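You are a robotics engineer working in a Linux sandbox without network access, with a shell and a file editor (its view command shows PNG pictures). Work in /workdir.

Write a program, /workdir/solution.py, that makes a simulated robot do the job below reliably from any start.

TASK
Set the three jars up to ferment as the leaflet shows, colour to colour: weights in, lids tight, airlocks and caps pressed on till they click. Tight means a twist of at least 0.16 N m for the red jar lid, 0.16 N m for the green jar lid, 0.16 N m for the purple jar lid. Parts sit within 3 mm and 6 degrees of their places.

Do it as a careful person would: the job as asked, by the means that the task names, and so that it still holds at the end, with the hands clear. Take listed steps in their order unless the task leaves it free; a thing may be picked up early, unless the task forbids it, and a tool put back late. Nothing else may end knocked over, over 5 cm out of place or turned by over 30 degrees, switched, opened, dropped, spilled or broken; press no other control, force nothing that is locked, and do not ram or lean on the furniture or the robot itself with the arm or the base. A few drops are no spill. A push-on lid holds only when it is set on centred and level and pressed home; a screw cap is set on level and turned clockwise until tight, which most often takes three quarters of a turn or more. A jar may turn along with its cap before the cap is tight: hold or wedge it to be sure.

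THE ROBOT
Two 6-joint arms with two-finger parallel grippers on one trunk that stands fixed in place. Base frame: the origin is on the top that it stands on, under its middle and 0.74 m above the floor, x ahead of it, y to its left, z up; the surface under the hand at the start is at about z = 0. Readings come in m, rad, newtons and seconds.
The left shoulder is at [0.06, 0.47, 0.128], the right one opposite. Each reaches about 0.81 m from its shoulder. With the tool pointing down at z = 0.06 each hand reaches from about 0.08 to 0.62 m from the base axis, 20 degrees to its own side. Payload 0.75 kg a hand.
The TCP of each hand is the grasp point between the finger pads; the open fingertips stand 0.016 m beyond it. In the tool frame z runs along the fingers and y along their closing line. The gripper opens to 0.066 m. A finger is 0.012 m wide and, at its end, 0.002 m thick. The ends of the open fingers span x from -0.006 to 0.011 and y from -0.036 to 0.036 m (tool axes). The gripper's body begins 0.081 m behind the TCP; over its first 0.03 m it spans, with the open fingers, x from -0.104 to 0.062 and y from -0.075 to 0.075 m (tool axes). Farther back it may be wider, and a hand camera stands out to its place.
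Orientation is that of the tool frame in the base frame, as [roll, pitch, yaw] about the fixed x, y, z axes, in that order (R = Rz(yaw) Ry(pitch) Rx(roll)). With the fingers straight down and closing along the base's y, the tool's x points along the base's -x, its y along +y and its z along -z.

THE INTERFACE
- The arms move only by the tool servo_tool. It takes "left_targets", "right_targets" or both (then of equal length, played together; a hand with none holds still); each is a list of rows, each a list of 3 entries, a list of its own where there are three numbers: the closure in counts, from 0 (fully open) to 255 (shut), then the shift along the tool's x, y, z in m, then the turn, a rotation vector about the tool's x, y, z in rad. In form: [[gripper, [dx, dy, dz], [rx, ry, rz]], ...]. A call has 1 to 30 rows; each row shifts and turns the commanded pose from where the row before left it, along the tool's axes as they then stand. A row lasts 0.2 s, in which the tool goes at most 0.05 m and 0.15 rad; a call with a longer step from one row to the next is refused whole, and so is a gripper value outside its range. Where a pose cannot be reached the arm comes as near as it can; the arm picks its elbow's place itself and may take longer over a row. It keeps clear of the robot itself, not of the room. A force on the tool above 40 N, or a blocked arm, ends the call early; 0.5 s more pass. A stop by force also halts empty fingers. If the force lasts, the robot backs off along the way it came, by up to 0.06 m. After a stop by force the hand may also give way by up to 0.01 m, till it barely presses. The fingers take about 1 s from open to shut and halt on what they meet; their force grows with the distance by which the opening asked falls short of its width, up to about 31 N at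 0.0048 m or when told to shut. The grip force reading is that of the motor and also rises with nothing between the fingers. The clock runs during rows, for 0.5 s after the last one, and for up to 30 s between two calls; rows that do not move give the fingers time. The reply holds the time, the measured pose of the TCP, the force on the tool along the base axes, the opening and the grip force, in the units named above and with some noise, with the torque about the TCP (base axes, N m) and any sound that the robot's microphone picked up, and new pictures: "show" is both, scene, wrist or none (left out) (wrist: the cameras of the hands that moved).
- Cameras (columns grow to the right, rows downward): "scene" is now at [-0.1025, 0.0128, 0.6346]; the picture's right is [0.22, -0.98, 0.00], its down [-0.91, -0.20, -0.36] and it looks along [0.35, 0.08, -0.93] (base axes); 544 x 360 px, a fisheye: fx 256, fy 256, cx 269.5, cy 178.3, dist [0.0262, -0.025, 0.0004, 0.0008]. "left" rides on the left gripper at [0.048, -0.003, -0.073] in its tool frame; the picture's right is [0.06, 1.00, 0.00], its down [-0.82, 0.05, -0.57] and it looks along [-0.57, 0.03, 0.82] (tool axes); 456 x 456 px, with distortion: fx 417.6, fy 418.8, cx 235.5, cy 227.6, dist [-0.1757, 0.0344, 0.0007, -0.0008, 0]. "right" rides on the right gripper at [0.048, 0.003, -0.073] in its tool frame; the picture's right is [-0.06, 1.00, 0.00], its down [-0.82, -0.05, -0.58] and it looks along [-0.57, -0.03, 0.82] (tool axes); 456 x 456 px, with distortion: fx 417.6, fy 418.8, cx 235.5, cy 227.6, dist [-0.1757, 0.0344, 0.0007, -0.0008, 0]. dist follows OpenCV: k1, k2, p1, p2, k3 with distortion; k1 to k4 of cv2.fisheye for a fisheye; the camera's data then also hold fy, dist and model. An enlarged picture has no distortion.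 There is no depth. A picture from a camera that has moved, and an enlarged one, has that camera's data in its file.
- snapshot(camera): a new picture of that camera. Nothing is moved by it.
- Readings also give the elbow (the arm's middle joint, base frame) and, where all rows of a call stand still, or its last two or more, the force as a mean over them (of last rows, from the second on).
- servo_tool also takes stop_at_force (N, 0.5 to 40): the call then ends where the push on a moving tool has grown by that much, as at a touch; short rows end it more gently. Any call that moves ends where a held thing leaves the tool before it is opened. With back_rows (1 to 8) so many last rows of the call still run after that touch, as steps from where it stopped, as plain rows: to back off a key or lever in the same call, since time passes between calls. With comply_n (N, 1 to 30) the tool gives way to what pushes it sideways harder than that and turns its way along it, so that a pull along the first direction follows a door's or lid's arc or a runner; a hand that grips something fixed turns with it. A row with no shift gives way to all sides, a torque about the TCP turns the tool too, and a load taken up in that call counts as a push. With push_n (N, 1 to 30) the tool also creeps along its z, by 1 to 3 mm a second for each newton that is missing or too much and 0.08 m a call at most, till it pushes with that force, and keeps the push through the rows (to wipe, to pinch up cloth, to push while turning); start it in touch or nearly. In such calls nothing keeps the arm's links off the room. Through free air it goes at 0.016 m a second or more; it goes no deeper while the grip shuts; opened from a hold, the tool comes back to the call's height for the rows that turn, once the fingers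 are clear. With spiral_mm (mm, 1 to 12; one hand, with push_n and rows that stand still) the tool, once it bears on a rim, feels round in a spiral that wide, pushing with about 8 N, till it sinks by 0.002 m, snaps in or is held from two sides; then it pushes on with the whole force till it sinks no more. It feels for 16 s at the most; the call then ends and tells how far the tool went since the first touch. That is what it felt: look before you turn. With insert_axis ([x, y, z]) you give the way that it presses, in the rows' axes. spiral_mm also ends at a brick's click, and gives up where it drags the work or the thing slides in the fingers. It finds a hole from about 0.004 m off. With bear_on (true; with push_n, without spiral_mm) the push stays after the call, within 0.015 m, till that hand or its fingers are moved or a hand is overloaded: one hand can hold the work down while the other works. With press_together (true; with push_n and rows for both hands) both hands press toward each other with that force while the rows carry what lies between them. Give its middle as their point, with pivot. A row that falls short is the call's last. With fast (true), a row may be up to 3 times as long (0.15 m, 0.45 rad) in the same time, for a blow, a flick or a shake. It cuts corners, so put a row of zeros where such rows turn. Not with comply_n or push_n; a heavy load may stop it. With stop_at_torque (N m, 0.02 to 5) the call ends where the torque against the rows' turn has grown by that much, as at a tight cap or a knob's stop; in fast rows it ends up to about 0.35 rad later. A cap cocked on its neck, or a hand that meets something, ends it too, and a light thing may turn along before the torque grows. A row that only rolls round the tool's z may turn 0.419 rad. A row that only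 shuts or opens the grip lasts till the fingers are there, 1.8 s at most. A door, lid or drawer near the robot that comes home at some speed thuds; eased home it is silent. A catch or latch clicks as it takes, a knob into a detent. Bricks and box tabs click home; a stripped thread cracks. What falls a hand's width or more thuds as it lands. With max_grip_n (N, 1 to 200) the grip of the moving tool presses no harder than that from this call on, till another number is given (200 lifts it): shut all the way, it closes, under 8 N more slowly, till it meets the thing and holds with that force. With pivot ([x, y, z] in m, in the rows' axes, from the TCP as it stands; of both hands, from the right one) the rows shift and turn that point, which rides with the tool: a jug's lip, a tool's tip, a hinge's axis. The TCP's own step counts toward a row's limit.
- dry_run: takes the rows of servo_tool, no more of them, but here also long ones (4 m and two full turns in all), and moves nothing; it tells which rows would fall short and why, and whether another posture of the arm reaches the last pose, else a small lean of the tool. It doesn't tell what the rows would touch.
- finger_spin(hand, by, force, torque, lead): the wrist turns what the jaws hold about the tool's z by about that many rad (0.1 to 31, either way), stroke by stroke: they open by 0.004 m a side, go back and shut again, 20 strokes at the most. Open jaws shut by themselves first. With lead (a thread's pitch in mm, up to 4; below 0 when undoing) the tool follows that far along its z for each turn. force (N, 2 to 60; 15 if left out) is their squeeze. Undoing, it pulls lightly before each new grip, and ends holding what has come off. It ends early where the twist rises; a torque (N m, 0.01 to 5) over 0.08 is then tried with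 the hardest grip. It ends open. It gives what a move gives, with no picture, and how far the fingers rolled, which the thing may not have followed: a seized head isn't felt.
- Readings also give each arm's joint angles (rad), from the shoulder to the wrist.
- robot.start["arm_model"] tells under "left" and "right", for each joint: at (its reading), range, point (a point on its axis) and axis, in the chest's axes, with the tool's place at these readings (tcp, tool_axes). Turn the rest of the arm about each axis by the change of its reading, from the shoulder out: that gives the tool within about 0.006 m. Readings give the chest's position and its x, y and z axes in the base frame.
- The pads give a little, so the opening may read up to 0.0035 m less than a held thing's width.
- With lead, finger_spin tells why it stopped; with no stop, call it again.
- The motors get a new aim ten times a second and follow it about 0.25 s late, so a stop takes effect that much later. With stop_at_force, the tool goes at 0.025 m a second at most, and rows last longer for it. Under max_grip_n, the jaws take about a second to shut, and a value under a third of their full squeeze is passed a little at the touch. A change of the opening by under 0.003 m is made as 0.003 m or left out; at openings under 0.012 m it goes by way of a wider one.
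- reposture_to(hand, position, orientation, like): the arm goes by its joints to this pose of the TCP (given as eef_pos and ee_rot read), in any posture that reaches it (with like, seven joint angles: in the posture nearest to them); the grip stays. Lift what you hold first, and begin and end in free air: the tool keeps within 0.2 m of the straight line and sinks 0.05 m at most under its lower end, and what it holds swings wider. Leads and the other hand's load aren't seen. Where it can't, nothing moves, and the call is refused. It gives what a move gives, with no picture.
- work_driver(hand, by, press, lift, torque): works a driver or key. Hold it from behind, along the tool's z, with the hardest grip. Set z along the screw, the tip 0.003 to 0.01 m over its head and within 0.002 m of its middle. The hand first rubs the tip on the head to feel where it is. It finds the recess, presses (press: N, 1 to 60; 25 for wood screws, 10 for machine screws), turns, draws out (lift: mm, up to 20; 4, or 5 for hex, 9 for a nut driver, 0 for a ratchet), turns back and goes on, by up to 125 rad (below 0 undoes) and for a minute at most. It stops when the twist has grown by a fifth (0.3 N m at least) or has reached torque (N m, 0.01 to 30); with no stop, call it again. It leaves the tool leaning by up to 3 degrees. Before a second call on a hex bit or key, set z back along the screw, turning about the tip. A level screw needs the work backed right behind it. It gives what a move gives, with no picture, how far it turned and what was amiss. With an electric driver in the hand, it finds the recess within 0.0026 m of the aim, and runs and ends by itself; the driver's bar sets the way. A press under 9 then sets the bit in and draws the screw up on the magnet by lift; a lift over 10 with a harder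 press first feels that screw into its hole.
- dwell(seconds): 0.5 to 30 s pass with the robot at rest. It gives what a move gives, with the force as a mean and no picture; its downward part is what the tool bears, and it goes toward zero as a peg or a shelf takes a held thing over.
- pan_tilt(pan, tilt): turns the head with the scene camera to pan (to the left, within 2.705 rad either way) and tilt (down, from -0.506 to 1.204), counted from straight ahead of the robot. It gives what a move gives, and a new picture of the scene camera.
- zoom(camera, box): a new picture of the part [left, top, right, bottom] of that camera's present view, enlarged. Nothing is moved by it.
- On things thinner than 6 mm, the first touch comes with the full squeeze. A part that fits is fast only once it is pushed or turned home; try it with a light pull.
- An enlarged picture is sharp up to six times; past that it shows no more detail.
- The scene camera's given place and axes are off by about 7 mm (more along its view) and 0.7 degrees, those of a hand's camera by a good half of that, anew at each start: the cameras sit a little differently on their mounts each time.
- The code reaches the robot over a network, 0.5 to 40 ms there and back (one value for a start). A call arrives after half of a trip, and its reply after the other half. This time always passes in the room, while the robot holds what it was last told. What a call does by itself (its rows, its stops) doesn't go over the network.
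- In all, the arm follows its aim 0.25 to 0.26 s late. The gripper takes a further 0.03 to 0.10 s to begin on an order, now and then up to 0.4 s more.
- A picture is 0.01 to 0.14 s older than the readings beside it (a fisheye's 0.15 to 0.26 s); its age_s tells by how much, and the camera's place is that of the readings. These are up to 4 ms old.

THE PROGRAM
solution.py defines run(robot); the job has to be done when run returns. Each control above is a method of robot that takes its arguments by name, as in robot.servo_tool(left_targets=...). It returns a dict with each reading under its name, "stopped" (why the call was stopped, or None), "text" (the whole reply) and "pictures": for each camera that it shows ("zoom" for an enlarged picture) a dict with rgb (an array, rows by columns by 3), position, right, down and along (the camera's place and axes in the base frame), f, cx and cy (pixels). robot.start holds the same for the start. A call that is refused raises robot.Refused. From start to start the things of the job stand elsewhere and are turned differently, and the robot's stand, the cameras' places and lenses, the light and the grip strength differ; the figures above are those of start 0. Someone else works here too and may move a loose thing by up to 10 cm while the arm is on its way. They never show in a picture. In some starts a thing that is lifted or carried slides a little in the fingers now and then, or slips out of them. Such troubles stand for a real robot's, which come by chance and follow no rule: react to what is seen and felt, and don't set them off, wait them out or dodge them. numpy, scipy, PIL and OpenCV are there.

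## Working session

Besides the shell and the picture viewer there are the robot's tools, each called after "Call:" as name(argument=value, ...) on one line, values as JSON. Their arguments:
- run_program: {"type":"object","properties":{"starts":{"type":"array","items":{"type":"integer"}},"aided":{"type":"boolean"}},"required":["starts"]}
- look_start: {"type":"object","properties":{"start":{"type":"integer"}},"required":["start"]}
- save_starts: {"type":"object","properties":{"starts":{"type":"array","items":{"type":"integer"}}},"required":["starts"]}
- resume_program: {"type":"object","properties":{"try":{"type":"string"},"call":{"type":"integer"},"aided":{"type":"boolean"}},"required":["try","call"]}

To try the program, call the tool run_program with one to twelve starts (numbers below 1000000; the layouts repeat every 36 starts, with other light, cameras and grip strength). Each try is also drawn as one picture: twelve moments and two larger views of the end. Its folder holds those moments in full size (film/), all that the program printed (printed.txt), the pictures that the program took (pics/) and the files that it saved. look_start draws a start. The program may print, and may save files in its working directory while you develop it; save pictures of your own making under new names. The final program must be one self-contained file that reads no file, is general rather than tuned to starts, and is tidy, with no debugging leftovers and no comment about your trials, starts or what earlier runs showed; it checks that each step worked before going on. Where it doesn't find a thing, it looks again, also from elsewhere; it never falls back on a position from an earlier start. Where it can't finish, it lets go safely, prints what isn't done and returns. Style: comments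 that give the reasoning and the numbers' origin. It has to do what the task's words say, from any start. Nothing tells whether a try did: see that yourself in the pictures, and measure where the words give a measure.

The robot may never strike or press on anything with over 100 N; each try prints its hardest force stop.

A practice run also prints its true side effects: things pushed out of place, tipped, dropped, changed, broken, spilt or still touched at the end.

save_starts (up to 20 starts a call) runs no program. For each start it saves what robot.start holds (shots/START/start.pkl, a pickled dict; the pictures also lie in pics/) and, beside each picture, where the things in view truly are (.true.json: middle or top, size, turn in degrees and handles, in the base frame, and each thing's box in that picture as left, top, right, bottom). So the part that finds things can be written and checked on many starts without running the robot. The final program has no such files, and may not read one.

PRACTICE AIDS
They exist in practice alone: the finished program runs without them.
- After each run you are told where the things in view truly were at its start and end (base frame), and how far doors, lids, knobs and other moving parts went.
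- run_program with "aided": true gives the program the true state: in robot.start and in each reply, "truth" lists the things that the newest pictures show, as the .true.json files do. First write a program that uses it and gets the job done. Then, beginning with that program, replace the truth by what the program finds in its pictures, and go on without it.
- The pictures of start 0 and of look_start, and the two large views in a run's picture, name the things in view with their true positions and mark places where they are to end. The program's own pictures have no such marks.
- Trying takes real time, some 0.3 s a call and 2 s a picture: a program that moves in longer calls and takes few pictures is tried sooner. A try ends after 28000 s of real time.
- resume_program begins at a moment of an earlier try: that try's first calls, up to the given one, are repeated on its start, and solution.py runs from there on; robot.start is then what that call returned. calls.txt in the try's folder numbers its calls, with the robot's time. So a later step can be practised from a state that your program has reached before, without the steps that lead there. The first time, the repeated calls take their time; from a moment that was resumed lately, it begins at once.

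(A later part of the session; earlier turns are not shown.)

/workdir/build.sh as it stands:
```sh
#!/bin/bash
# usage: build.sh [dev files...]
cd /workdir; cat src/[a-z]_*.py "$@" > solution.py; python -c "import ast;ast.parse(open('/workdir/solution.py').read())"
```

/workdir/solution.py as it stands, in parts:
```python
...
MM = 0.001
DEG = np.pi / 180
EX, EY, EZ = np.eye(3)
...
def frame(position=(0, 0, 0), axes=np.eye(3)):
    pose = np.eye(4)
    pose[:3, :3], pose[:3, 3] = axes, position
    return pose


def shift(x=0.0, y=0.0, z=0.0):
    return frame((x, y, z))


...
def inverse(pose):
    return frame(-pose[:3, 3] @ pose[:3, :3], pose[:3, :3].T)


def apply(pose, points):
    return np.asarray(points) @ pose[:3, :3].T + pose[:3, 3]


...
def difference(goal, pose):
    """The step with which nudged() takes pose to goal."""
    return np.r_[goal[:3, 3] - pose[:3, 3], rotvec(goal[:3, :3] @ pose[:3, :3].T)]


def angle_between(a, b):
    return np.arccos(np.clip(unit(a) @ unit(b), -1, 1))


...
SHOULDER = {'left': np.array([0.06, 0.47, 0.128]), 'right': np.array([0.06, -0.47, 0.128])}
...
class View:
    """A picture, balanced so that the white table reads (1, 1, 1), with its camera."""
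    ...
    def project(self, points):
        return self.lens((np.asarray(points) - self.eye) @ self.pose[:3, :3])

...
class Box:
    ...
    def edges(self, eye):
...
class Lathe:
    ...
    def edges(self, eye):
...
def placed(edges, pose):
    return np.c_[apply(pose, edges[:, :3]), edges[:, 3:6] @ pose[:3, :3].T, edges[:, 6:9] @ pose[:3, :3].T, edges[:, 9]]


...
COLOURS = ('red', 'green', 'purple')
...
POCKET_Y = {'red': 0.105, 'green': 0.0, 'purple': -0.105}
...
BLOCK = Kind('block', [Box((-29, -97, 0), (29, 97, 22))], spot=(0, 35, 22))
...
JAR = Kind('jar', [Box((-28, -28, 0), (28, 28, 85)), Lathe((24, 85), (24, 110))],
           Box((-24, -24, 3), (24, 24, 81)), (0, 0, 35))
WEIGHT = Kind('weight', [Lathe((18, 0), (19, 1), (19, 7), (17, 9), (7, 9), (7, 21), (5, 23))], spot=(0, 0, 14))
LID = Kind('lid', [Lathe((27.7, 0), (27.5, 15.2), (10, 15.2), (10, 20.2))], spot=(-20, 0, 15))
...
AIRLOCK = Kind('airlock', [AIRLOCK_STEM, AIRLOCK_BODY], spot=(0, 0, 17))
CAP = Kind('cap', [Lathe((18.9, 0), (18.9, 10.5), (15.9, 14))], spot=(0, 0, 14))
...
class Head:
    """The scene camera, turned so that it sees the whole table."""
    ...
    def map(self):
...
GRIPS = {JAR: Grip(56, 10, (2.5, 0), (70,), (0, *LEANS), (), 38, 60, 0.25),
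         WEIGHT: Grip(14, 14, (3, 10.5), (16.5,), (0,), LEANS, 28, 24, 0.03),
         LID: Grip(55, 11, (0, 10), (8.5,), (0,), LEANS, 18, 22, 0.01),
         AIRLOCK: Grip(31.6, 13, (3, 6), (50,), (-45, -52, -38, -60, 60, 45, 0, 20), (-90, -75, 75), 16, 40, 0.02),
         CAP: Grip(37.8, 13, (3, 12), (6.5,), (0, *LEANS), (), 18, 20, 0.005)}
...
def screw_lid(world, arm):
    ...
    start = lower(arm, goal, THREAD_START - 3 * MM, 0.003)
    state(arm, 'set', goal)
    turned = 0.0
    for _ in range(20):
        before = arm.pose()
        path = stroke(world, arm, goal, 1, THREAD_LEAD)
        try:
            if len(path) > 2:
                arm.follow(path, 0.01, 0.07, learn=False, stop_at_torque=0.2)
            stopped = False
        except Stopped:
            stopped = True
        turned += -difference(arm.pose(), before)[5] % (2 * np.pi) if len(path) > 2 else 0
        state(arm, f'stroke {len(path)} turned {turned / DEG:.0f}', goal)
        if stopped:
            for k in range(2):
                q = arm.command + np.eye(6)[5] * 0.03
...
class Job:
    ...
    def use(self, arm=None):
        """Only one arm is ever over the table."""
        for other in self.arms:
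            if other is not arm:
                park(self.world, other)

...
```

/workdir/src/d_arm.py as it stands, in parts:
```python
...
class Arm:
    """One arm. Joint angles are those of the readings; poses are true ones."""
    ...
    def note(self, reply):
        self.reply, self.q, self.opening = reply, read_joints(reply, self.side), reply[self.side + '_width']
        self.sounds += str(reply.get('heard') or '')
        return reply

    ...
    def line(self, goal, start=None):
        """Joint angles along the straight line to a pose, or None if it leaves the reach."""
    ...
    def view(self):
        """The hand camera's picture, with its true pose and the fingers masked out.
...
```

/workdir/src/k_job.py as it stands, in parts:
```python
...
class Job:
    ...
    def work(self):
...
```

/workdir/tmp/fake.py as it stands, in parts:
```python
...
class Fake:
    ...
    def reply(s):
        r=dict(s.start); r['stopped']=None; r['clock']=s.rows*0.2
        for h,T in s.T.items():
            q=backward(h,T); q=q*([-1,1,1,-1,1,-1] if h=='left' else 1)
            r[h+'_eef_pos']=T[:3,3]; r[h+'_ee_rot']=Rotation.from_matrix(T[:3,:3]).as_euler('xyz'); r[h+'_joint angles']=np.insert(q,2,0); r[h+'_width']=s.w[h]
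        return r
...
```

```bash
cd /workdir && cat tmp/dev_job.py tmp/common2.py tmp/res.sh tmp/smoke.py tmp/fake.py tmp/dv.py tmp/sh.py tmp/exp9.py; ls runs; tail -30 runs/029*/printed.txt
```

```text
import pickle,time,os,traceback
np.set_printoptions(precision=1,suppress=True,linewidth=200)
class Spy:
    """counts calls, keeps the newest truth"""
    def __init__(s,robot,n=0):
        s.r=robot; s.n=n; s.start=robot.start; s.Refused=robot.Refused; s.truth={}; s.last=robot.start; s.keep(robot.start)
    def keep(s,r):
        s.last=r
        s.now=r.get('truth') or []
        for t in s.now: s.truth[t['name']]=t
    def __getattr__(s,k):
        if k.startswith('__'): raise AttributeError(k)
        def f(**a):
            s.n+=1
            r=getattr(s.r,k)(**a); s.keep(r); return r
        return f
NAMES={(JAR,'red'):'jar of peppers',(JAR,'green'):'jar of pickles',(JAR,'purple'):'jar of beets'}
def tname(p): return NAMES.get((p.kind,p.colour)) or {WEIGHT:'glass weight',LID:p.colour+' jar lid',AIRLOCK:p.colour+' airlock',CAP:p.colour+' airlock cap'}[p.kind]
def true_of(robot,p,near=None):
    c=[t for t in robot.now if t['name']==tname(p)]
    if not c: return None
    t=min(c,key=lambda t:0 if near is None else np.linalg.norm(np.array(t['centre'])-near))
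    return np.array(t['centre'])*1000,t['yaw'],t['tilt']
def pack(v): return v.__dict__|{'channels':{},'rgb':v.rgb.astype(np.float16),'hidden':v.hidden.astype(np.uint8)}
def save_state(job,tag):
    w=job.world
    st=dict(n=job.robot.n,things=[(t.pose,t.done) for t in w.fixed+w.parts],table=w.table,head=(job.head.correction,job.head.wide.__dict__|{'rgb':None,'hidden':None,'channels':{}}),
      arms=[{k:(w.parts.index(v) if k=='held' and v else v) for k,v in a.__dict__.items() if k not in('robot','reply','seen')} for a in job.arms])
    pickle.dump(st,open(f'state_{job.robot.n}.pkl','wb')); print(f'== {tag} call {job.robot.n} t={job.robot.last.get("clock")}')
def load_state(robot,fn):
    st=pickle.load(open(fn,'rb')); job=Job(Spy(robot,st['n'])); w=job.world
    for t,(p,d) in zip(w.fixed+w.parts,st['things']): t.pose,t.done=p,d
    w.table=st['table']; job.head=Head.__new__(Head); job.head.robot=job.robot; job.head.correction=st['head'][0]
    v=View.__new__(View); v.__dict__.update(st['head'][1]); job.head.wide=v
    for a,d in zip(job.arms,st['arms']):
        a.__dict__.update(d); a.held=None if d['held'] is None else w.parts[d['held']]
    return job
def find_state(robot):
    """the saved state whose arm readings match this moment"""
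    import glob
    if not robot.start.get('clock'): return None
    if os.path.exists('/workdir/tmp/resume.txt'):
        fn=open('/workdir/tmp/resume.txt').read().strip()
        print('resume',fn,[np.abs(d['q']-read_joints(robot.start,d['side'])).max().round(4) for d in pickle.load(open(fn,'rb'))['arms']])
        return fn
    c=[(min(np.abs(d['q']-read_joints(robot.start,d['side'])).max() for d in st['arms'])+0.01*max(np.abs(d['q']-read_joints(robot.start,d['side'])).max() for d in st['arms']),fn) for fn in sorted(glob.glob('/workdir/runs/*/state_*.pkl'))[-400:] for st in [pickle.load(open(fn,'rb'))]]
    print('resume',len(c),min(c,default=None),os.getcwd())
    if not c or min(c)[0]>3e-3: raise SystemExit('no state')
    return min(c)[1]
SHOTS=[]
def shot(tag,view,sets=()):
    im=np.clip(view.rgb*200,0,255).astype(np.uint8)[...,::-1].copy()
    for kind,pose,col in sets:
        for p in view.project(placed(kind.edges(apply(inverse(pose),view.eye)),pose)[:,:3]):
            if np.all(np.abs(p)<5000): cv2.circle(im,tuple(np.round(p*4).astype(int)),3,col,-1,cv2.LINE_AA,2)
    cv2.putText(im,tag,(3,14),0,0.5,(255,0,0)); cv2.imwrite('s%03d.png'%len(SHOTS),im)
    pickle.dump((tag,pack(view),[(k.name,p) for k,p,_ in sets]),open('s%03d.pkl'%len(SHOTS),'wb')); SHOTS.append(tag)
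_ch=check_hold
def check_hold(arm):
    before=arm.in_hand; r=_ch(arm); v,pose,share=arm.seen; d=difference(pose,before)
    print('  hold',arm.held,'w=%.1f'%(arm.opening/MM),'share %.2f'%share,d[:3]/MM,d[3:]/DEG); shot(f'hold {arm.held}',v,[(arm.held.kind,pose,(0,0,255))]); return r
_si=sight
def sight(world,views,part):
    try: pose=_si(world,views,part)
    except Trouble: shot(f'LOST {part}',views[-1],[(part.kind,part.pose,(0,0,255))]); raise
    print('  sight',part,(apply(pose,part.kind.middle)-part.middle)/MM); shot(f'sight {part}',views[-1],[(part.kind,pose,(0,0,255))]); return pose
def state(a,tag,goal=None):
    r=a.reply; s=a.side; o='' if goal is None else 'off %s %s'%(difference(a.pose()@a.in_hand,goal)[:3]/MM,difference(a.pose()@a.in_hand,goal)[3:]/DEG)
    snd=[l for l in r['text'].splitlines() if 'sound' in l.lower() or 'click' in l.lower()]
    print('  ',tag,o,'F',np.array(r[s+'_contact_force']),'w %.1f'%(r[s+'_width']/MM),r['stopped'] or '',snd or '')

def run(robot):
    try: experiment(robot)
    except Exception as e: print('CRASH',repr(e),' < '.join(f'{f.name}:{f.lineno}' for f in traceback.extract_tb(e.__traceback__)[::-1][:6]))
SENDS=[]
_sd=Arm.send
def _send(self,commands,**o):
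    try: _sd(self,commands,**o)
    finally:
        r=self.reply; SENDS.append((self.side,self.anchored,self.command.copy(),self.q.copy(),np.r_[r[self.side+'_contact_force'],r[self.side+'_wrist_torque']],self.robot.n))
        pickle.dump(SENDS,open('sends.pkl','wb'))
Arm.send=_send
def extra(r): return [l for l in r['text'].splitlines() if not l.startswith(('left','right','chest','head','clock','picture'))]
def state(a,tag,goal=None,in_hand=None):
    r=a.reply; s=a.side; d=None if goal is None else difference(a.pose()@(a.in_hand if in_hand is None else in_hand),goal)
    print('  ',tag,'' if goal is None else 'off %s %s'%(d[:3]/MM,d[3:]/DEG),'F',np.array(r[s+'_contact_force']).round(),'w %.1f'%(r[s+'_width']/MM),extra(r) or '')
def extra(r): return [l for l in r['text'].splitlines() if not l.startswith(('left','right','chest','head','clock','picture'))]
def state(a,tag,goal=None,in_hand=None):
    r=a.reply; s=a.side; d=None if goal is None else difference(a.pose()@(a.in_hand if in_hand is None else in_hand),goal)
    print('  ',tag,'' if goal is None else 'off %s %s'%(d[:3]/MM,d[3:]/DEG),'F',np.array(r[s+'_contact_force']).round(),'T',(np.array(r[s+'_wrist_torque'])*100).round(),'lag',((a.command-a.q)*1000).round(),'w %.1f'%(r[s+'_width']/MM),extra(r) or '')
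def see_carrier(w,a,carrier):
    v=a.view(); held=Thing(a.held.kind,pose=a.pose()@a.in_hand); blank(v,v.hidden,held)
    sp=np.array([5*MM,5*MM,5*MM,.005,.005,.001])
    pose,sh=highest(refine([v],carrier,shift(*d)@carrier.pose,sp) for d in ((0,0,0),(.004,0,0),(-.004,0,0),(0,.004,0),(0,-.004,0)))
    print('  carrier',difference(pose,carrier.pose)[:3]/MM,'%.2f'%sh); carrier.pose=pose
    shot('carrier',v,[(held.kind,held.pose,(0,255,0)),(carrier.kind,pose,(0,0,255))])
def tr(a,R,p,tag='true'):
    v=a.view(); shot(tag,v); print('   ',tag,true_of(R,p))
#!/bin/bash
# res.sh RUN CALL expfile
cd /workdir; ls runs/$1*/state_$2.pkl | head -1 | sed 's#^#/workdir/#' > tmp/resume.txt; cat tmp/resume.txt; shift; shift
./build.sh tmp/dev_job.py tmp/common2.py "$@"
# runs solution.py's experiment offline from a saved state, with stubs for seeing
import sys,os,pickle,tempfile
fn=os.path.abspath(sys.argv[1]); os.chdir(tempfile.mkdtemp())
exec(compile(open('/workdir/solution.py').read(),'solution.py','exec')); exec(open('/workdir/tmp/fake.py').read())
start=pickle.load(open('/workdir/shots/14/start.pkl','rb')); st=pickle.load(open(fn,'rb'))
r=Fake(start); r.T={d['side']:forward(d['side'],d['command']) for d in st['arms']}; r.start=r.reply()
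_rep=r.reply
def rep():
    x=_rep()
    for h in SHOULDER:
        if r.w[h]<0.001: x[h+'_width']=W[0]
    x['text']='click'; return x
r.reply=rep; W=[0]
r.finger_spin=r.dwell=lambda **k: rep()
find_state=lambda robot: fn
_pk=pick
def pick(world,arm,part,in_hand): W[0]=GRIPS[part.kind].width; return _pk(world,arm,part,in_hand)
refine=lambda views,thing,pose,*a,**k:(pose,1.0)
_si=lambda world,views,part: part.pose
Head.map=lambda s:None; survey=lambda *a:{}
Arm.lag=lambda s,q,way: np.zeros(6)
import io,contextlib
b=io.StringIO()
with contextlib.redirect_stdout(b): run(r)
print('\n'.join(b.getvalue().splitlines()[-int(sys.argv[2]) if len(sys.argv)>2 else -4:]))
# offline kinematic stand-in, to catch plain bugs in the planner
class Fake:
    class Refused(Exception): pass
    def __init__(s,start): s.start=start; s.T={h:read_pose(start,h) for h in SHOULDER}; s.w={h:0.066 for h in SHOULDER}; s.rows=0
    def reply(s):
        r=dict(s.start); r['stopped']=None; r['clock']=s.rows*0.2
        for h,T in s.T.items():
            q=backward(h,T); q=q*([-1,1,1,-1,1,-1] if h=='left' else 1)
            r[h+'_eef_pos']=T[:3,3]; r[h+'_ee_rot']=Rotation.from_matrix(T[:3,:3]).as_euler('xyz'); r[h+'_joint angles']=np.insert(q,2,0); r[h+'_width']=s.w[h]
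        return r
    def servo_tool(s,**k):
        for h in SHOULDER:
            for g,d,w in k.get(h+'_targets',[]):
                assert np.linalg.norm(d)<=0.05 and np.linalg.norm(w)<=0.15
                s.T[h]=s.T[h]@frame(d,rotation(w)); s.w[h]=0.066*(1-g/255); s.rows+=1
        s.rows+=2.5
        return s.reply()
    def reposture_to(s,hand,position,orientation): s.T[hand]=frame(position,Rotation.from_euler('xyz',orientation).as_matrix()); return s.reply()
    def snapshot(s,**k): return s.reply()
    pan_tilt=snapshot
import pickle,json,glob,sys,time
for _f in sorted(glob.glob('/workdir/src/[a-y]_*.py')): exec(compile(open(_f).read(),_f,'exec'))
np.set_printoptions(precision=3,suppress=True,linewidth=200)
def truths(s):
    seen={}
    for c in ['scene','left','right']:
        for t in json.load(open(f'/workdir/shots/{s%36}/pics/000_{c}.true.json'))['things']:
            seen[(t['name'],tuple(t['centre']))]=t
    return list(seen.values())
def img8(v,gain=200): return np.clip(v.rgb*gain,0,255).astype(np.uint8)[...,::-1].copy()
def draw(v,sets,scale=1,crop=None,gain=200):
    im=img8(v,gain); o=np.zeros(2)
    if crop is not None:
        c=np.maximum(np.array(crop,int),0); im=im[c[1]:c[3],c[0]:c[2]]; o=c[:2]
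    im=cv2.resize(im,None,fx=scale,fy=scale,interpolation=cv2.INTER_CUBIC if scale>1 else cv2.INTER_AREA)
    for uv,col in sets:
        for p in uv:
            if np.all(np.abs(p)<5000): cv2.circle(im,tuple(np.round(((p-o+0.5)*scale-0.5)*4).astype(int)),4,col,-1,cv2.LINE_AA,2)
    return im
def montage(ims,cols,name='/workdir/tmp/g.png',w=None):
    if w: ims=[cv2.resize(i,(w,int(i.shape[0]*w/i.shape[1])),interpolation=cv2.INTER_AREA) for i in ims]
    H=max(i.shape[0] for i in ims);W=max(i.shape[1] for i in ims)
    ims=[cv2.copyMakeBorder(i,0,H-i.shape[0],0,W-i.shape[1],0) for i in ims]
    while len(ims)%cols: ims.append(ims[0]*0)
    cv2.imwrite(name,np.vstack([np.hstack(ims[r:r+cols]) for r in range(0,len(ims),cols)]))
def load_map(s):
    log=pickle.load(open(f'/workdir/runs/012_start{s}/log.pkl','rb'))
    return table_map([t['pictures']['zoom'] for t in log['tiles']]),log
SS=(2,8,14,18,20,23,24,26,28,34)
def mkview(d):
    v=View.__new__(View); v.__dict__.update(d); v.rgb=v.rgb.astype(np.float32); v.hidden=v.hidden.astype(np.float32); v.channels={}; return v
# montage of a run's sNNN.png: sh.py run first last [cols] [w]
import sys,glob,cv2,numpy as np
fs=sorted(glob.glob(glob.glob(f'/workdir/runs/{sys.argv[1]}*')[0]+'/s[0-9]*.png'))
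sel=sys.argv[2]
fs=[fs[int(i)] for i in sel.split(',')] if ',' in sel else fs[int(sel.split(':')[0] or 0):int(sel.split(':')[1] or 999)]
cols=int(sys.argv[3]) if len(sys.argv)>3 else 4; w=int(sys.argv[4]) if len(sys.argv)>4 else 400
ims=[cv2.resize(cv2.imread(f),(w,w),interpolation=cv2.INTER_AREA if w<456 else cv2.INTER_CUBIC) for f in fs]
cols=min(cols,len(ims))
while len(ims)%cols: ims.append(ims[0]*0)
cv2.imwrite('/workdir/tmp/g.png',np.vstack([np.hstack(ims[r:r+cols]) for r in range(0,len(ims),cols)]))
GIVE=np.array([23,3.8,4.4,13,27,60])*1e-3
def experiment(robot):
    job=load_state(robot,find_state(robot)); w=job.world; R=job.robot
    a=job.arms[1]; p=a.held; cur=a.pose()@a.in_hand
    goal=frame(seat(w,p)[:3,3],nudged(cur,np.r_[0,0,0,np.cross(cur[:3,2],EZ)])[:3,:3])
    for h in (12,6,0):
        lower(a,goal,h*MM,0.003); state(a,f'h{h}',goal)
    for F in (0,4,8,12,16,20,24,28,32):
        q=a.joints_for(shift(z=height_over(a,goal))@goal@inverse(a.in_hand))
        J=jacobian(a.side,q); arm_=(a.pose()@a.in_hand)[:3,3]-a.pose()[:3,3]
        tq=J.T@np.r_[-EZ,np.cross(arm_,-EZ)]
        c=q+a.lag(q,np.clip(tq/0.05,-1,1))+GIVE*tq*F
        try: a.send([(a.command+c)/2,c,c,c])
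        except Stopped: state(a,'stop',goal); break
        state(a,f'F{F}',goal)
        if F%8==0: tr(a,R,p)
        if extra(a.reply): break
    tr(a,R,p)
    a.send(list(np.linspace(a.command,q+a.lag(q,np.zeros(6)),4))); state(a,'relaxed',goal)
    let_go(a,goal); tr(a,R,p); p.done=True
003_start1
004_start6
005_start28
006_start28
007_start28
008_start6
009_start0
010_start0
010_start3
010_start5
010_start8
011_start5
012_start14
012_start18
012_start2
012_start20
012_start23
012_start24
012_start26
012_start28
012_start34
012_start8
013_start14
013_start18
013_start23
013_start24
014_start14
014_start23
015_start14
016_start14
017_start14
018_start14
019_start14
020_start14
021_start14
022_start14
023_start14
024_start14
025_start14
026_start14
027_start14
028_start14
029_start14
resume /workdir/runs/028_start14/state_387.pkl [np.float64(0.0119), np.float64(0.001)]
   h12 off [ 0.5 -0.9 15.3] [ 0.1 -0.1 -0. ] F [13. 18.  7.] T [-29.  16.  -6.] lag [ -2. -41.  -0.   0.  -2.   2.] w 36.8 
   h6 off [0.7 0.8 6.4] [ 0.3 -0.2 -0.3] F [10. 14.  7.] T [-26.  12.   0.] lag [  3. -24.  -6.  -1.   8.  -1.] w 36.8 
   h0 off [0.4 0.2 3.7] [ 0.4 -0.3  0.1] F [13. 18.  7.] T [-30.  18.  -5.] lag [  0. -38.  -3.  -3.   4.  -0.] w 36.8 
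   F0 off [-0.4 -1.   2.4] [-0.1  0.1  0.1] F [-10. -13.  -6.] T [ 21. -15.   0.] lag [  0.  -3. -15.   1.   6.   3.] w 36.8 
    true (array([ 348., -107.,  199.]), 43.0, 1)
   F4 off [-0.3 -0.6  2.1] [-0.1  0.1  0.1] F [-1. -3.  5.] T [-12.  32.  -4.] lag [ 0.  3. -4.  0.  2.  4.] w 36.8 
   F8 off [0.1 0.1 1.9] [0.  0.  0.1] F [ 0.  0. 12.] T [-15.  27.   0.] lag [0. 9. 3. 1. 4. 3.] w 36.8 
    true (array([ 349., -106.,  199.]), 43.0, 1)
   F12 off [0.6 0.5 1.8] [ 0.2 -0.   0.1] F [ 8. 10. 22.] T [-10.  32.   0.] lag [ 1. 16.  8.  0.  7.  3.] w 36.8 
   F16 off [0.7 0.6 0.9] [0.2 0.  0. ] F [ 4.  3. 22.] T [13. 39.  0.] lag [ 1. 22. 13.  1.  7.  3.] w 36.8 ['heard: snap']
    true (array([ 349., -106.,  198.]), 43.0, 1)
   F20 off [0.7 0.8 0.7] [ 0.3  0.1 -0.1] F [10. 13. 31.] T [ 8. 53.  2.] lag [ 2. 29. 22.  1.  5.  0.] w 36.8 
   stop off [1.  0.9 0.5] [ 0.3 -0.  -0.1] F [1. 0. 1.] T [-11.  34.  -4.] lag [ -0. -24. -11.   1.   3.   1.] w 36.8 ['stops so far: 1, the hardest at 40 N', 'stopped in row 3 (right hand): the force on the tool passed its limit at 40 N (the readings are from after the stop); the commanded pose is now the measured one']
    true (array([ 350., -105.,  198.]), 43.0, 0)
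   relaxed off [1.  1.  0.5] [ 0.3 -0.1 -0.2] F [10. 12.  9.] T [-22.  30.  -1.] lag [  1. -25. -10.  -3.   8.  -1.] w 36.8 ['stops so far: 1, the hardest at 40 N']
    true (array([ 350., -105.,  198.]), 43.0, 0)
```

```bash
cd /workdir && python - <<'E'
import pickle
log=pickle.load(open('runs/012_start2/log.pkl','rb'))
print(log.keys())
for k in ('start','park','scene'):
    r=log[k]; 
    if isinstance(r,dict): print(k,list(r.keys())); print(r.get('text'))
E
ls runs/029_start14 | head -30; head -20 runs/029_start14/calls.txt; tail -5 runs/029_start14/calls.txt; nproc; free -g
```

```text
dict_keys(['start', 'left', 'right', 'park', 'scene', 'tiles'])
start ['stopped', 'text', 'clock', 'left_eef_pos', 'left_ee_rot', 'left_contact_force', 'left_wrist_torque', 'left_width', 'left_finger_force', 'left_joint angles', 'left_elbow', 'right_eef_pos', 'right_ee_rot', 'right_contact_force', 'right_wrist_torque', 'right_width', 'right_finger_force', 'right_joint angles', 'right_elbow', 'chest position', 'chest axes', 'head pan, tilt', 'truth', 'pictures', 'arm_model']
clock: 0.0
left_eef_pos: [0.3957, 0.4698, 0.2421]
left_ee_rot: [3.14, -0.013, 3.141]
left_contact_force: [-0.7, 0.5, -0.2]
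left_wrist_torque: [0.0, -0.05, -0.01]
left_width: 0.066
left_finger_force: 0.1
left_joint angles: [0.002, -0.07, 0.0, 1.607, -0.002, 1.618, 0.002]
left_elbow: [0.0981, 0.47, 0.431]
right_eef_pos: [0.3367, -0.3797, 0.2463]
right_ee_rot: [-3.138, -0.007, -3.14]
right_contact_force: [-0.8, -0.1, 0.9]
right_wrist_torque: [0.02, 0.02, 0.0]
right_width: 0.066
right_finger_force: 0.0
right_joint angles: [0.318, -0.218, 0.0, 1.749, -0.002, 1.621, 0.314]
right_elbow: [0.053, -0.4719, 0.4339]
chest position: [0.0001, -0.0, 0.128]
chest axes: [[1.0, 0.0, 0.0], [0.0, 1.0, 0.0], [0.0, 0.0, 1.0]]
head pan, tilt: [-0.316, 0.834]
park ['stopped', 'text', 'clock', 'left_eef_pos', 'left_ee_rot', 'left_contact_force', 'left_wrist_torque', 'left_width', 'left_finger_force', 'left_joint angles', 'left_elbow', 'right_eef_pos', 'right_ee_rot', 'right_contact_force', 'right_wrist_torque', 'right_width', 'right_finger_force', 'right_joint angles', 'right_elbow', "left joints allow a turn about the tool's z of", "right joints allow a turn about the tool's z of", 'chest position', 'chest axes', 'head pan, tilt', 'truth', 'pictures']
clock: 6.4
left_eef_pos: [0.1998, 0.5408, 0.3306]
left_ee_rot: [-3.133, 0.307, -2.676]
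left_contact_force: [4.1, -1.0, 6.0]
left_wrist_torque: [0.09, 0.01, 0.06]
left_width: 0.066
left_finger_force: 0.2
left_joint angles: [-0.49, -0.784, 0.0, 1.874, 0.017, 1.745, -0.023]
left_elbow: [-0.0901, 0.39, 0.3831]
right_eef_pos: [0.1997, -0.5417, 0.3289]
right_ee_rot: [3.136, 0.299, 2.674]
right_contact_force: [2.7, 0.0, 3.4]
right_wrist_torque: [-0.08, -0.07, -0.06]
right_width: 0.066
right_finger_force: 0.0
right_joint angles: [-0.489, -0.78, 0.0, 1.878, 0.012, 1.747, -0.019]
right_elbow: [-0.0889, -0.3911, 0.383]
left joints allow a turn about the tool's z of: [2.967, -2.967]
right joints allow a turn about the tool's z of: [2.967, -2.967]
chest position: [0.0001, -0.0, 0.128]
chest axes: [[1.0, 0.0, 0.0], [0.0, 1.0, 0.0], [0.0, 0.0, 1.0]]
head pan, tilt: [-0.316, 0.834]
scene ['stopped', 'text', 'clock', 'left_eef_pos', 'left_ee_rot', 'left_contact_force', 'left_wrist_torque', 'left_width', 'left_finger_force', 'left_joint angles', 'left_elbow', 'right_eef_pos', 'right_ee_rot', 'right_contact_force', 'right_wrist_torque', 'right_width', 'right_finger_force', 'right_joint angles', 'right_elbow', 'chest position', 'chest axes', 'head pan, tilt', 'truth', 'pictures']
clock: 7.6
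left_eef_pos: [0.1999, 0.5409, 0.3304]
left_ee_rot: [-3.133, 0.307, -2.676]
left_contact_force: [3.9, 0.5, 9.9]
left_wrist_torque: [-0.15, 0.22, 0.0]
left_width: 0.066
left_finger_force: 0.0
left_joint angles: [-0.49, -0.784, 0.0, 1.876, 0.017, 1.744, -0.023]
left_elbow: [-0.0899, 0.39, 0.3821]
right_eef_pos: [0.1995, -0.542, 0.3289]
right_ee_rot: [3.134, 0.298, 2.67]
right_contact_force: [4.0, 0.2, 2.0]
right_wrist_torque: [-0.09, -0.09, -0.07]
right_width: 0.066
right_finger_force: 0.1
right_joint angles: [-0.492, -0.78, 0.0, 1.878, 0.012, 1.747, -0.019]
right_elbow: [-0.0892, -0.39, 0.383]
chest position: [0.0001, -0.0, 0.128]
chest axes: [[1.0, 0.0, 0.0], [0.0, 1.0, 0.0], [0.0, 0.0, 1.0]]
head pan, tilt: [0.0, 1.1]
calls.txt
film
film.png
pics
printed.txt
s000.pkl
s000.png
s001.pkl
s001.png
s002.pkl
s002.png
s003.pkl
s003.png
s004.pkl
s004.png
sends.pkl
solution.py
1 0.8 s reposture_to
2 5.1 s servo_tool
3 5.8 s reposture_to
4 8.3 s servo_tool
5 9.6 s pan_tilt
6 9.6 s zoom
7 9.6 s zoom
8 9.7 s zoom
9 9.7 s zoom
10 9.7 s zoom
11 9.7 s zoom
12 9.7 s zoom
13 9.8 s zoom
14 28.9 s servo_tool
15 29.8 s servo_tool
16 32.8 s servo_tool
17 33.7 s servo_tool
18 35.5 s servo_tool
19 36.4 s servo_tool
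20 39.7 s servo_tool
401 756.1 s servo_tool
402 757.4 s servo_tool
403 758.3 s servo_tool
404 759.8 s servo_tool
405 760.5 s servo_tool
2
               total        used        free      shared  buff/cache   available
Mem:               3           0           3           0           0           3
Swap:              0           0           0
```

View /workdir/start0/pics/000_scene.png

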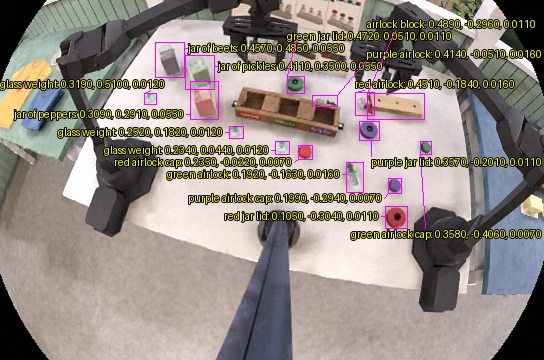

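```bash
cd /workdir && python - <<'E'
import re
p='src/d_arm.py'; s=open(p).read()
s=s.replace("""        self.sounds += str(reply.get('heard') or '')
""","""        self.sounds += ''.join(line for line in reply['text'].splitlines() if line.startswith('heard'))
""")
open(p,'w').write(s)
E
cat > tmp/dev.py <<'E'


import pickle,time,os,traceback,builtins,resource
np.set_printoptions(precision=1,suppress=True,linewidth=200)
LOG=open('log.txt','a'); SPY=[None]
def log(*a):
    r=SPY[0]; builtins.print(f'[{r.n} {r.clock:.0f}]' if r else '',*a,file=LOG,flush=True)
TROUBLES=[]
def print(*a): log('PRINT',*a); TROUBLES.append(' '.join(map(str,a)))
def extra(r): return [l for l in r['text'].splitlines() if not l.startswith(('left','right','chest','head','clock','picture','stops so far','truth'))]
class Spy:
    """counts calls, keeps the newest truth"""
    def __init__(s,robot,n=0):
        s.r=robot; s.n=n; s.start=robot.start; s.Refused=robot.Refused; s.truth={}; s.clock=0; s.now=[]; s.pics=0; s.keep(robot.start); SPY[0]=s
    def keep(s,r):
        s.last=r; s.clock=r.get('clock') or s.clock
        if r.get('pictures'):
            s.pics+=1; s.now=r.get('truth') or []
            for t in s.now:
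                o=s.truth.get(t['name']); s.truth[t['name']]=t
    def __getattr__(s,k):
        if k.startswith('__'): raise AttributeError(k)
        def f(**a):
            s.n+=1
            try: r=getattr(s.r,k)(**a)
            except s.Refused as e: log('REFUSED',k,e); raise
            s.keep(r)
            e=extra(r)
            if e and k in('servo_tool','reposture_to','dwell'): log('    reply:',[x[:150] for x in e])
            return r
        return f
NAMES={(JAR,'red'):'jar of peppers',(JAR,'green'):'jar of pickles',(JAR,'purple'):'jar of beets'}
def tname(p): return NAMES.get((p.kind,p.colour)) or {WEIGHT:'glass weight',LID:p.colour+' jar lid',AIRLOCK:p.colour+' airlock',CAP:p.colour+' airlock cap'}[p.kind]
def true_of(p,near=None,now=None):
    c=[t for t in (SPY[0].now if now is None else now) if t['name']==tname(p)]
    if not c: return None
    return min(c,key=lambda t:0 if near is None else np.linalg.norm(np.array(t['centre'])-near))
def versus(p,pose,now=None):
    if pose is None: return 'no pose'
    m=apply(pose,p.kind.middle); t=true_of(p,m,now)
    if t is None: return f'at {m/MM} (no truth)'
    return f"at {m/MM} true-est {(np.array(t['centre'])-m)/MM} tilt est {angle_between(pose[:3,2],EZ)/DEG:.0f} true {t['tilt']}"
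_vi=View.__init__
def _vinit(self,picture,balance=True):
    _vi(self,picture,balance)
    if balance and np.asarray(picture['rgb']).dtype==np.uint8: self.raw=np.asarray(picture['rgb'])
    self.truth=SPY[0].now if SPY[0] else []
View.__init__=_vinit
def pack(v):
    d=v.__dict__|{'channels':{},'hidden':cv2.imencode('.png',(v.hidden>0.01).astype(np.uint8))[1]}
    if 'raw' in d: d['raw']=cv2.imencode('.png',d['raw'])[1]; d['rgb']=None
    else: d['rgb']=cv2.imencode('.png',np.clip(v.rgb*160,0,255).astype(np.uint8))[1]
    return d
def world_state(w): return dict(things=[{k:v for k,v in t.__dict__.items() if k!='kind'} for t in w.fixed+w.parts],rest={k:v for k,v in w.__dict__.items() if isinstance(v,(np.ndarray,float,int))})
def arm_state(a,w): return {k:(w.parts.index(v) if k=='held' and v else v) for k,v in a.__dict__.items() if k not in('robot','reply','world')}
JOB=[None]
def save_state(job,tag):
    w=job.world
    st=dict(n=job.robot.n,world=world_state(w),head=(job.head.correction,job.head.wide.__dict__|{'rgb':None,'raw':None,'hidden':None,'channels':{}}),arms=[arm_state(a,w) for a in job.arms])
    pickle.dump(st,open(f'state_{job.robot.n}.pkl','wb')); log(f'======== {tag}  (state {job.robot.n}) cpu {time.process_time():.0f}')
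def load_state(robot,fn):
    st=pickle.load(open(fn,'rb')); job=Job(Spy(robot,st['n'])); w=job.world
    for t,d in zip(w.fixed+w.parts,st['world']['things']): t.__dict__.update(d)
    w.__dict__.update(st['world']['rest']); job.head=Head.__new__(Head); job.head.robot=job.robot; job.head.correction=st['head'][0]
    v=View.__new__(View); v.__dict__.update(st['head'][1]); job.head.wide=v
    for a,d in zip(job.arms,st['arms']):
        q=a.q; a.__dict__.update(d); a.held=None if d['held'] is None else w.parts[d['held']]; log('resume',fn,a.side,np.abs(q-a.q).max().round(4)); a.q=q
    return job
SHOTS=[]
def shot(tag,view,sets=(),**more):
    im=np.clip(view.rgb*200,0,255).astype(np.uint8)[...,::-1].copy()
    for kind,pose,col in sets:
        if pose is not None:
            for p in view.project(placed(kind.edges(apply(inverse(pose),view.eye)),pose)[:,:3]):
                if np.all(np.abs(p)<5000): cv2.circle(im,tuple(np.round(p*4).astype(int)),3,col,-1,cv2.LINE_AA,2)
    n=len(SHOTS); cv2.putText(im,f'{n} {tag}',(3,14),0,0.5,(255,0,0)); cv2.imwrite('s%03d.jpg'%n,im,[1,92])
    job=JOB[0]
    pickle.dump(dict(tag=tag,view=pack(view),sets=[(k.name,p) for k,p,_ in sets],world=job and world_state(job.world),arms=job and [arm_state(a,job.world) for a in job.arms],**more),open('s%03d.pkl'%n,'wb')); SHOTS.append(tag)
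    return f's{n}'
RED,GREEN=(0,0,255),(0,255,0)
def state(a,tag,goal=None):
    r=a.reply; s=a.side; d=None if goal is None or a.held is None else difference(a.pose()@a.in_hand,goal)
    log('  ',tag,'' if d is None else 'off %s %s'%(d[:3]/MM,d[3:]/DEG),'F',np.array(r[s+'_contact_force']).round(),'Tz %.2f'%r[s+'_wrist_torque'][2],'w %.1f'%(r[s+'_width']/MM))
def wrap(name,owner=None):
    def deco(f):
        g=getattr(owner,name) if owner else globals()[name]
        h=lambda *a,**k: f(g,*a,**k)
        if owner: setattr(owner,name,h)
        else:
            globals()[name]=h
            for kk,v in FITTINGS.items():
                if v is g: FITTINGS[kk]=h
        return h
    return deco
@wrap('__init__',Job)
def _(g,self,robot): JOB[0]=self; g(self,robot)
@wrap('view',Arm)
def _(g,self): self.__dict__.pop('seen',None); v=g(self); LASTV[0]=v; return v
LASTV=[None]
@wrap('check_hold')
def _(g,arm,*a,**k):
    before,part=arm.in_hand,arm.held
    try: r=g(arm,*a,**k)
    except Trouble: log('  hold LOST',part,'w=%.1f'%(arm.opening/MM),versus(part,arm.pose()@before),shot(f'LOST hold {part}',LASTV[0],[(part.kind,arm.pose()@before,RED)])); raise
    d=difference(arm.in_hand@shift(*part.kind.middle),before@shift(*part.kind.middle)); v=LASTV[0]
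    log('  hold',part,'w=%.1f'%(arm.opening/MM),'chg',d[:3]/MM,d[3:]/DEG,versus(part,arm.pose()@arm.in_hand),shot(f'hold {part}',v,[(part.kind,arm.pose()@before,GREEN),(part.kind,arm.pose()@arm.in_hand,RED)],before=before,side=arm.side))
    return r
@wrap('sight')
def _(g,world,views,part,*a,**k):
    for v in views[:-1]: shot(f'aside {part}',v)
    try: pose=g(world,views,part,*a,**k)
    except Trouble: log('  sight LOST',part,versus(part,part.pose),shot(f'LOST {part}',views[-1],[(part.kind,part.pose,RED)],part=world.parts.index(part),nviews=len(views))); raise
    log('  sight',part,'chg',(apply(pose,part.kind.middle)-part.middle)/MM,versus(part,pose),shot(f'sight {part}',views[-1],[(part.kind,pose,RED)],part=world.parts.index(part),nviews=len(views))); return pose
@wrap('calibrate')
def _(g,world,arm,*a,**k):
    r=g(world,arm,*a,**k); log('calibrated',arm.side,np.round(r[0]*10) if r else '','err',arm.error[:10]/DEG,arm.error[10:]/MM,'mount',arm.mount[:3]/MM); return r
@wrap('survey')
def _(g,view,world,things,*a,**k):
    t0=time.process_time(); found=g(view,world,things,*a,**k); bad=[]
    for p in things:
        if p.kind is BLOCK: continue
        t=true_of(p,None if p.pose is None else p.middle,TRUTH[0])
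        if p not in found or (t and np.linalg.norm(t['centre']-p.middle)>0.012): bad.append(f"{p} ({found.get(p,0):.2f}) {versus(p,p.pose,TRUTH[0])} true {t and t['centre']}")
    s=shot('map',view,[(p.kind,p.pose,RED) for p in things if p in found],things=[(world.fixed+world.parts).index(p) for p in things],truth=TRUTH[0]) if bad or len(SHOTS)==0 else ''
    log('  survey %.1fs'%(time.process_time()-t0),len(found),'of',len(things),s,''.join('\n        BAD '+b for b in bad)); return found
TRUTH=[[]]; FIRST={}
@wrap('zoom',Head)
def _(g,self,*a):
    r=g(self,*a); TRUTH[0]=TRUTH[0]+[t for t in SPY[0].now if not any(t['name']==o['name'] and np.linalg.norm(np.subtract(t['centre'],o['centre']))<0.003 for o in TRUTH[0])]; return r
@wrap('map',Head)
def _(g,self,*a):
    old=TRUTH[0]; TRUTH[0]=[]; v=g(self,*a)
    for t in TRUTH[0]:
        c=[o for o in old if o['name']==t['name']]
        if c and min(np.linalg.norm(np.subtract(t['centre'],o['centre'])) for o in c)>0.0025: log('    changed:',t['name'],np.array(t['centre'])/MM,'tilt',t['tilt'],'' if len(c)>1 else f"from {np.array(c[0]['centre'])/MM}")
    return v
@wrap('persist',Job)
def _(g,self,part,step,*a): save_state(self,f'{step.__name__} {part}'); return g(self,part,step,*a)
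@wrap('pick')
def _(g,world,arm,part,in_hand,*a,**k):
    log('  pick',part,arm.side,'lean %.0f'%(angle_between(in_hand[:3,2],-EZ)/DEG*np.sign(in_hand[0,2])),'cpu %.0f'%time.process_time()); return g(world,arm,part,in_hand,*a,**k)
@wrap('lower')
def _(g,arm,goal,height,*a,**k):
    try: return g(arm,goal,height,*a,**k)
    finally: state(arm,'lower to %.1f'%(height/MM),goal)
@wrap('bear_down',Arm)
def _(g,self,tool,point,force):
    try: return g(self,tool,point,force)
    finally: state(self,f'bear {force}',frame(point,(tool@self.in_hand)[:3,:3]) if self.held else None)
@wrap('line_up')
def _(g,world,arm,goal,*a,**k):
    r=g(world,arm,goal,*a,**k); log('  lined up',(r[:3,3]-goal[:3,3])/MM); return r
@wrap('proves_tight')
def _(g,arm,axis):
    r=g(arm,axis); state(arm,f'proof {r}',axis); return r
@wrap('let_go')
def _(g,arm,pose,*a,**k):
    part=arm.held; state(arm,f'let go {part}',pose); return g(arm,pose,*a,**k)
@wrap('free_spot')
def _(g,world,arms,part,*a,**k):
    t0=time.process_time(); r=g(world,arms,part,*a,**k); log('  free spot',part,r[:3,3]/MM,'%.0fs'%(time.process_time()-t0)); return r
def verdict(job):
    job.head.map(); T=TRUTH[0]; out=[]
    jars={c:true_of(job.world.part(JAR,c),None,T) for c in COLOURS}
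    for p in job.world.parts:
        j=jars[p.colour]; base=np.array(j['centre']) if j and p.kind is not JAR else apply(job.world.rack.pose,(0,POCKET_Y[p.colour],0.065))
        t=true_of(p,base,T) or SPY[0].truth.get(tname(p))
        if t is None: continue
        d=(np.array(t['centre'])-base)/MM-[0,0,{JAR:0,WEIGHT:41,LID:53,AIRLOCK:95,CAP:133}[p.kind]]
        log('  END',p,d,t['tilt'])
        if np.hypot(*d[:2])>2.5+(p.kind is JAR)*2 or abs(d[2])>2.1 or t['tilt']>4: out.append(f"{p.colour[0]}{p.kind.name[0].upper()}{d.round().astype(int)}")
    return ' '.join(out)
def experiment(robot):
    if robot.start.get('clock'):
        job=load_state(robot,open('/workdir/tmp/resume.txt').read().strip()); job.prepare=job.make_room=lambda: None
        return resumed(job)
    _run(Spy(robot))
def resumed(job): job.work(); job.use()
_run=run
def run(robot):
    try:
        experiment(robot)
        v=verdict(JOB[0]) if SPY[0].truth else ''
    except Exception as e:
        v='CRASH '+repr(e)+' < '.join(f'{f.name}:{f.lineno}' for f in traceback.extract_tb(e.__traceback__)[::-1][:6]); log(traceback.format_exc())
    s=f'calls {SPY[0].n} pics {SPY[0].pics} cpu {time.process_time():.0f} MB {resource.getrusage(0).ru_maxrss//1024} troubles {len(TROUBLES)-1} | {(TROUBLES or [""])[-1][:150]} | {v}'
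    log('SUMMARY',s); builtins.print(s)
E
cat > tmp/smoke.py <<'E'
# runs solution.py offline on a layout with stubs for seeing: smoke.py START
import sys,os,pickle,tempfile,json
S=int(sys.argv[1]); os.chdir(tempfile.mkdtemp()); here=os.getcwd()
exec(compile(open('/workdir/solution.py').read(),'solution.py','exec')); exec(open('/workdir/tmp/fake.py').read())
L=pickle.load(open(f'/workdir/runs/012_start{S}/log.pkl','rb'))
r=Fake(L['start']); _rep=r.reply; W=[0]; tiles=itertools.cycle(L['tiles'])
def rep():
    x=_rep(); x['pictures']={h:L['start']['pictures'][h] for h in SHOULDER}
    for h in SHOULDER:
        if r.w[h]<0.001: x[h+'_width']=W[0]
        x[h+'_wrist_torque']=[0,0,0.4]
    x['text']='heard: snap' if B[0] else ''; B[0]=0; return x
r.reply=rep; B=[0]; TW=[0]
_st=r.servo_tool
def st(**k):
    x=_st(**k)
    if 'stop_at_torque' in k:
        TW[0]+=1
        if TW[0]%3==0: x['stopped']='torque'
    return x
r.servo_tool=st
r.pan_tilt=lambda **k: L['scene']; r.zoom=lambda **k: next(tiles)
_pk=pick
def pick(world,arm,part,in_hand,*a,**k): W[0]=GRIPS[part.kind].width; return _pk(world,arm,part,in_hand,*a,**k)
_bd=Arm.bear_down
def bd(s,t,p,f): B[0]=f>8; _bd(s,t,p,0)
Arm.bear_down=bd
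_prep=Job.prepare
def prep(self):
    global refine,survey,sight,support
    _prep(self)
    refine=lambda views,thing,pose,*a,**k:(pose,1.0)
    sight=lambda world,views,part,*a,**k: part.pose
    support=lambda view,kind,pose,steps: np.zeros(len(steps))
    Head.map=lambda s:None; survey=lambda v,w,things,*a:{t:1 for t in things if t.pose is not None}
Job.prepare=prep
calibrate=lambda *a: None
shot=lambda *a,**k:''
Arm.lag=lambda s,q,way: np.zeros(6)
run(r); builtins.print(here+'/log.txt')
E
./build.sh tmp/dev.py && time python tmp/smoke.py 14
```

```text
calls 339 pics 340 cpu 48 MB 259 troubles 0 | All three jars are set up. | rJ[-167  -38  -10] gJ[214 389 -10] pJ[-24 363 -10] rW[  6 257 -84] gW[-134 -127  -84] pW[105   4 -84] rL[ -14 -389  -97] gL[-336 -500  -97] pL[   7 -577  -97] rA[ 105 -533 -134] gA[-104 -568 -134] pA[ 185 -560 -134] rC[  79  -18 -181] gC[-256 -598 -181] pC[ -78 -503 -181]
/tmp/tmpsdbmt8xv/log.txt
real	0m46.244s
user	0m47.578s
sys	0m0.391s
```

```bash
cd /workdir
(nohup sh -c 'for i in $(seq 1 400); do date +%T; free -m | sed -n 2p; ps -eo pid,rss,pcpu,cmd --sort=-rss | head -4; sleep 30; done' > tmp/mon.txt 2>&1 &)
```

```text
(no output)
```

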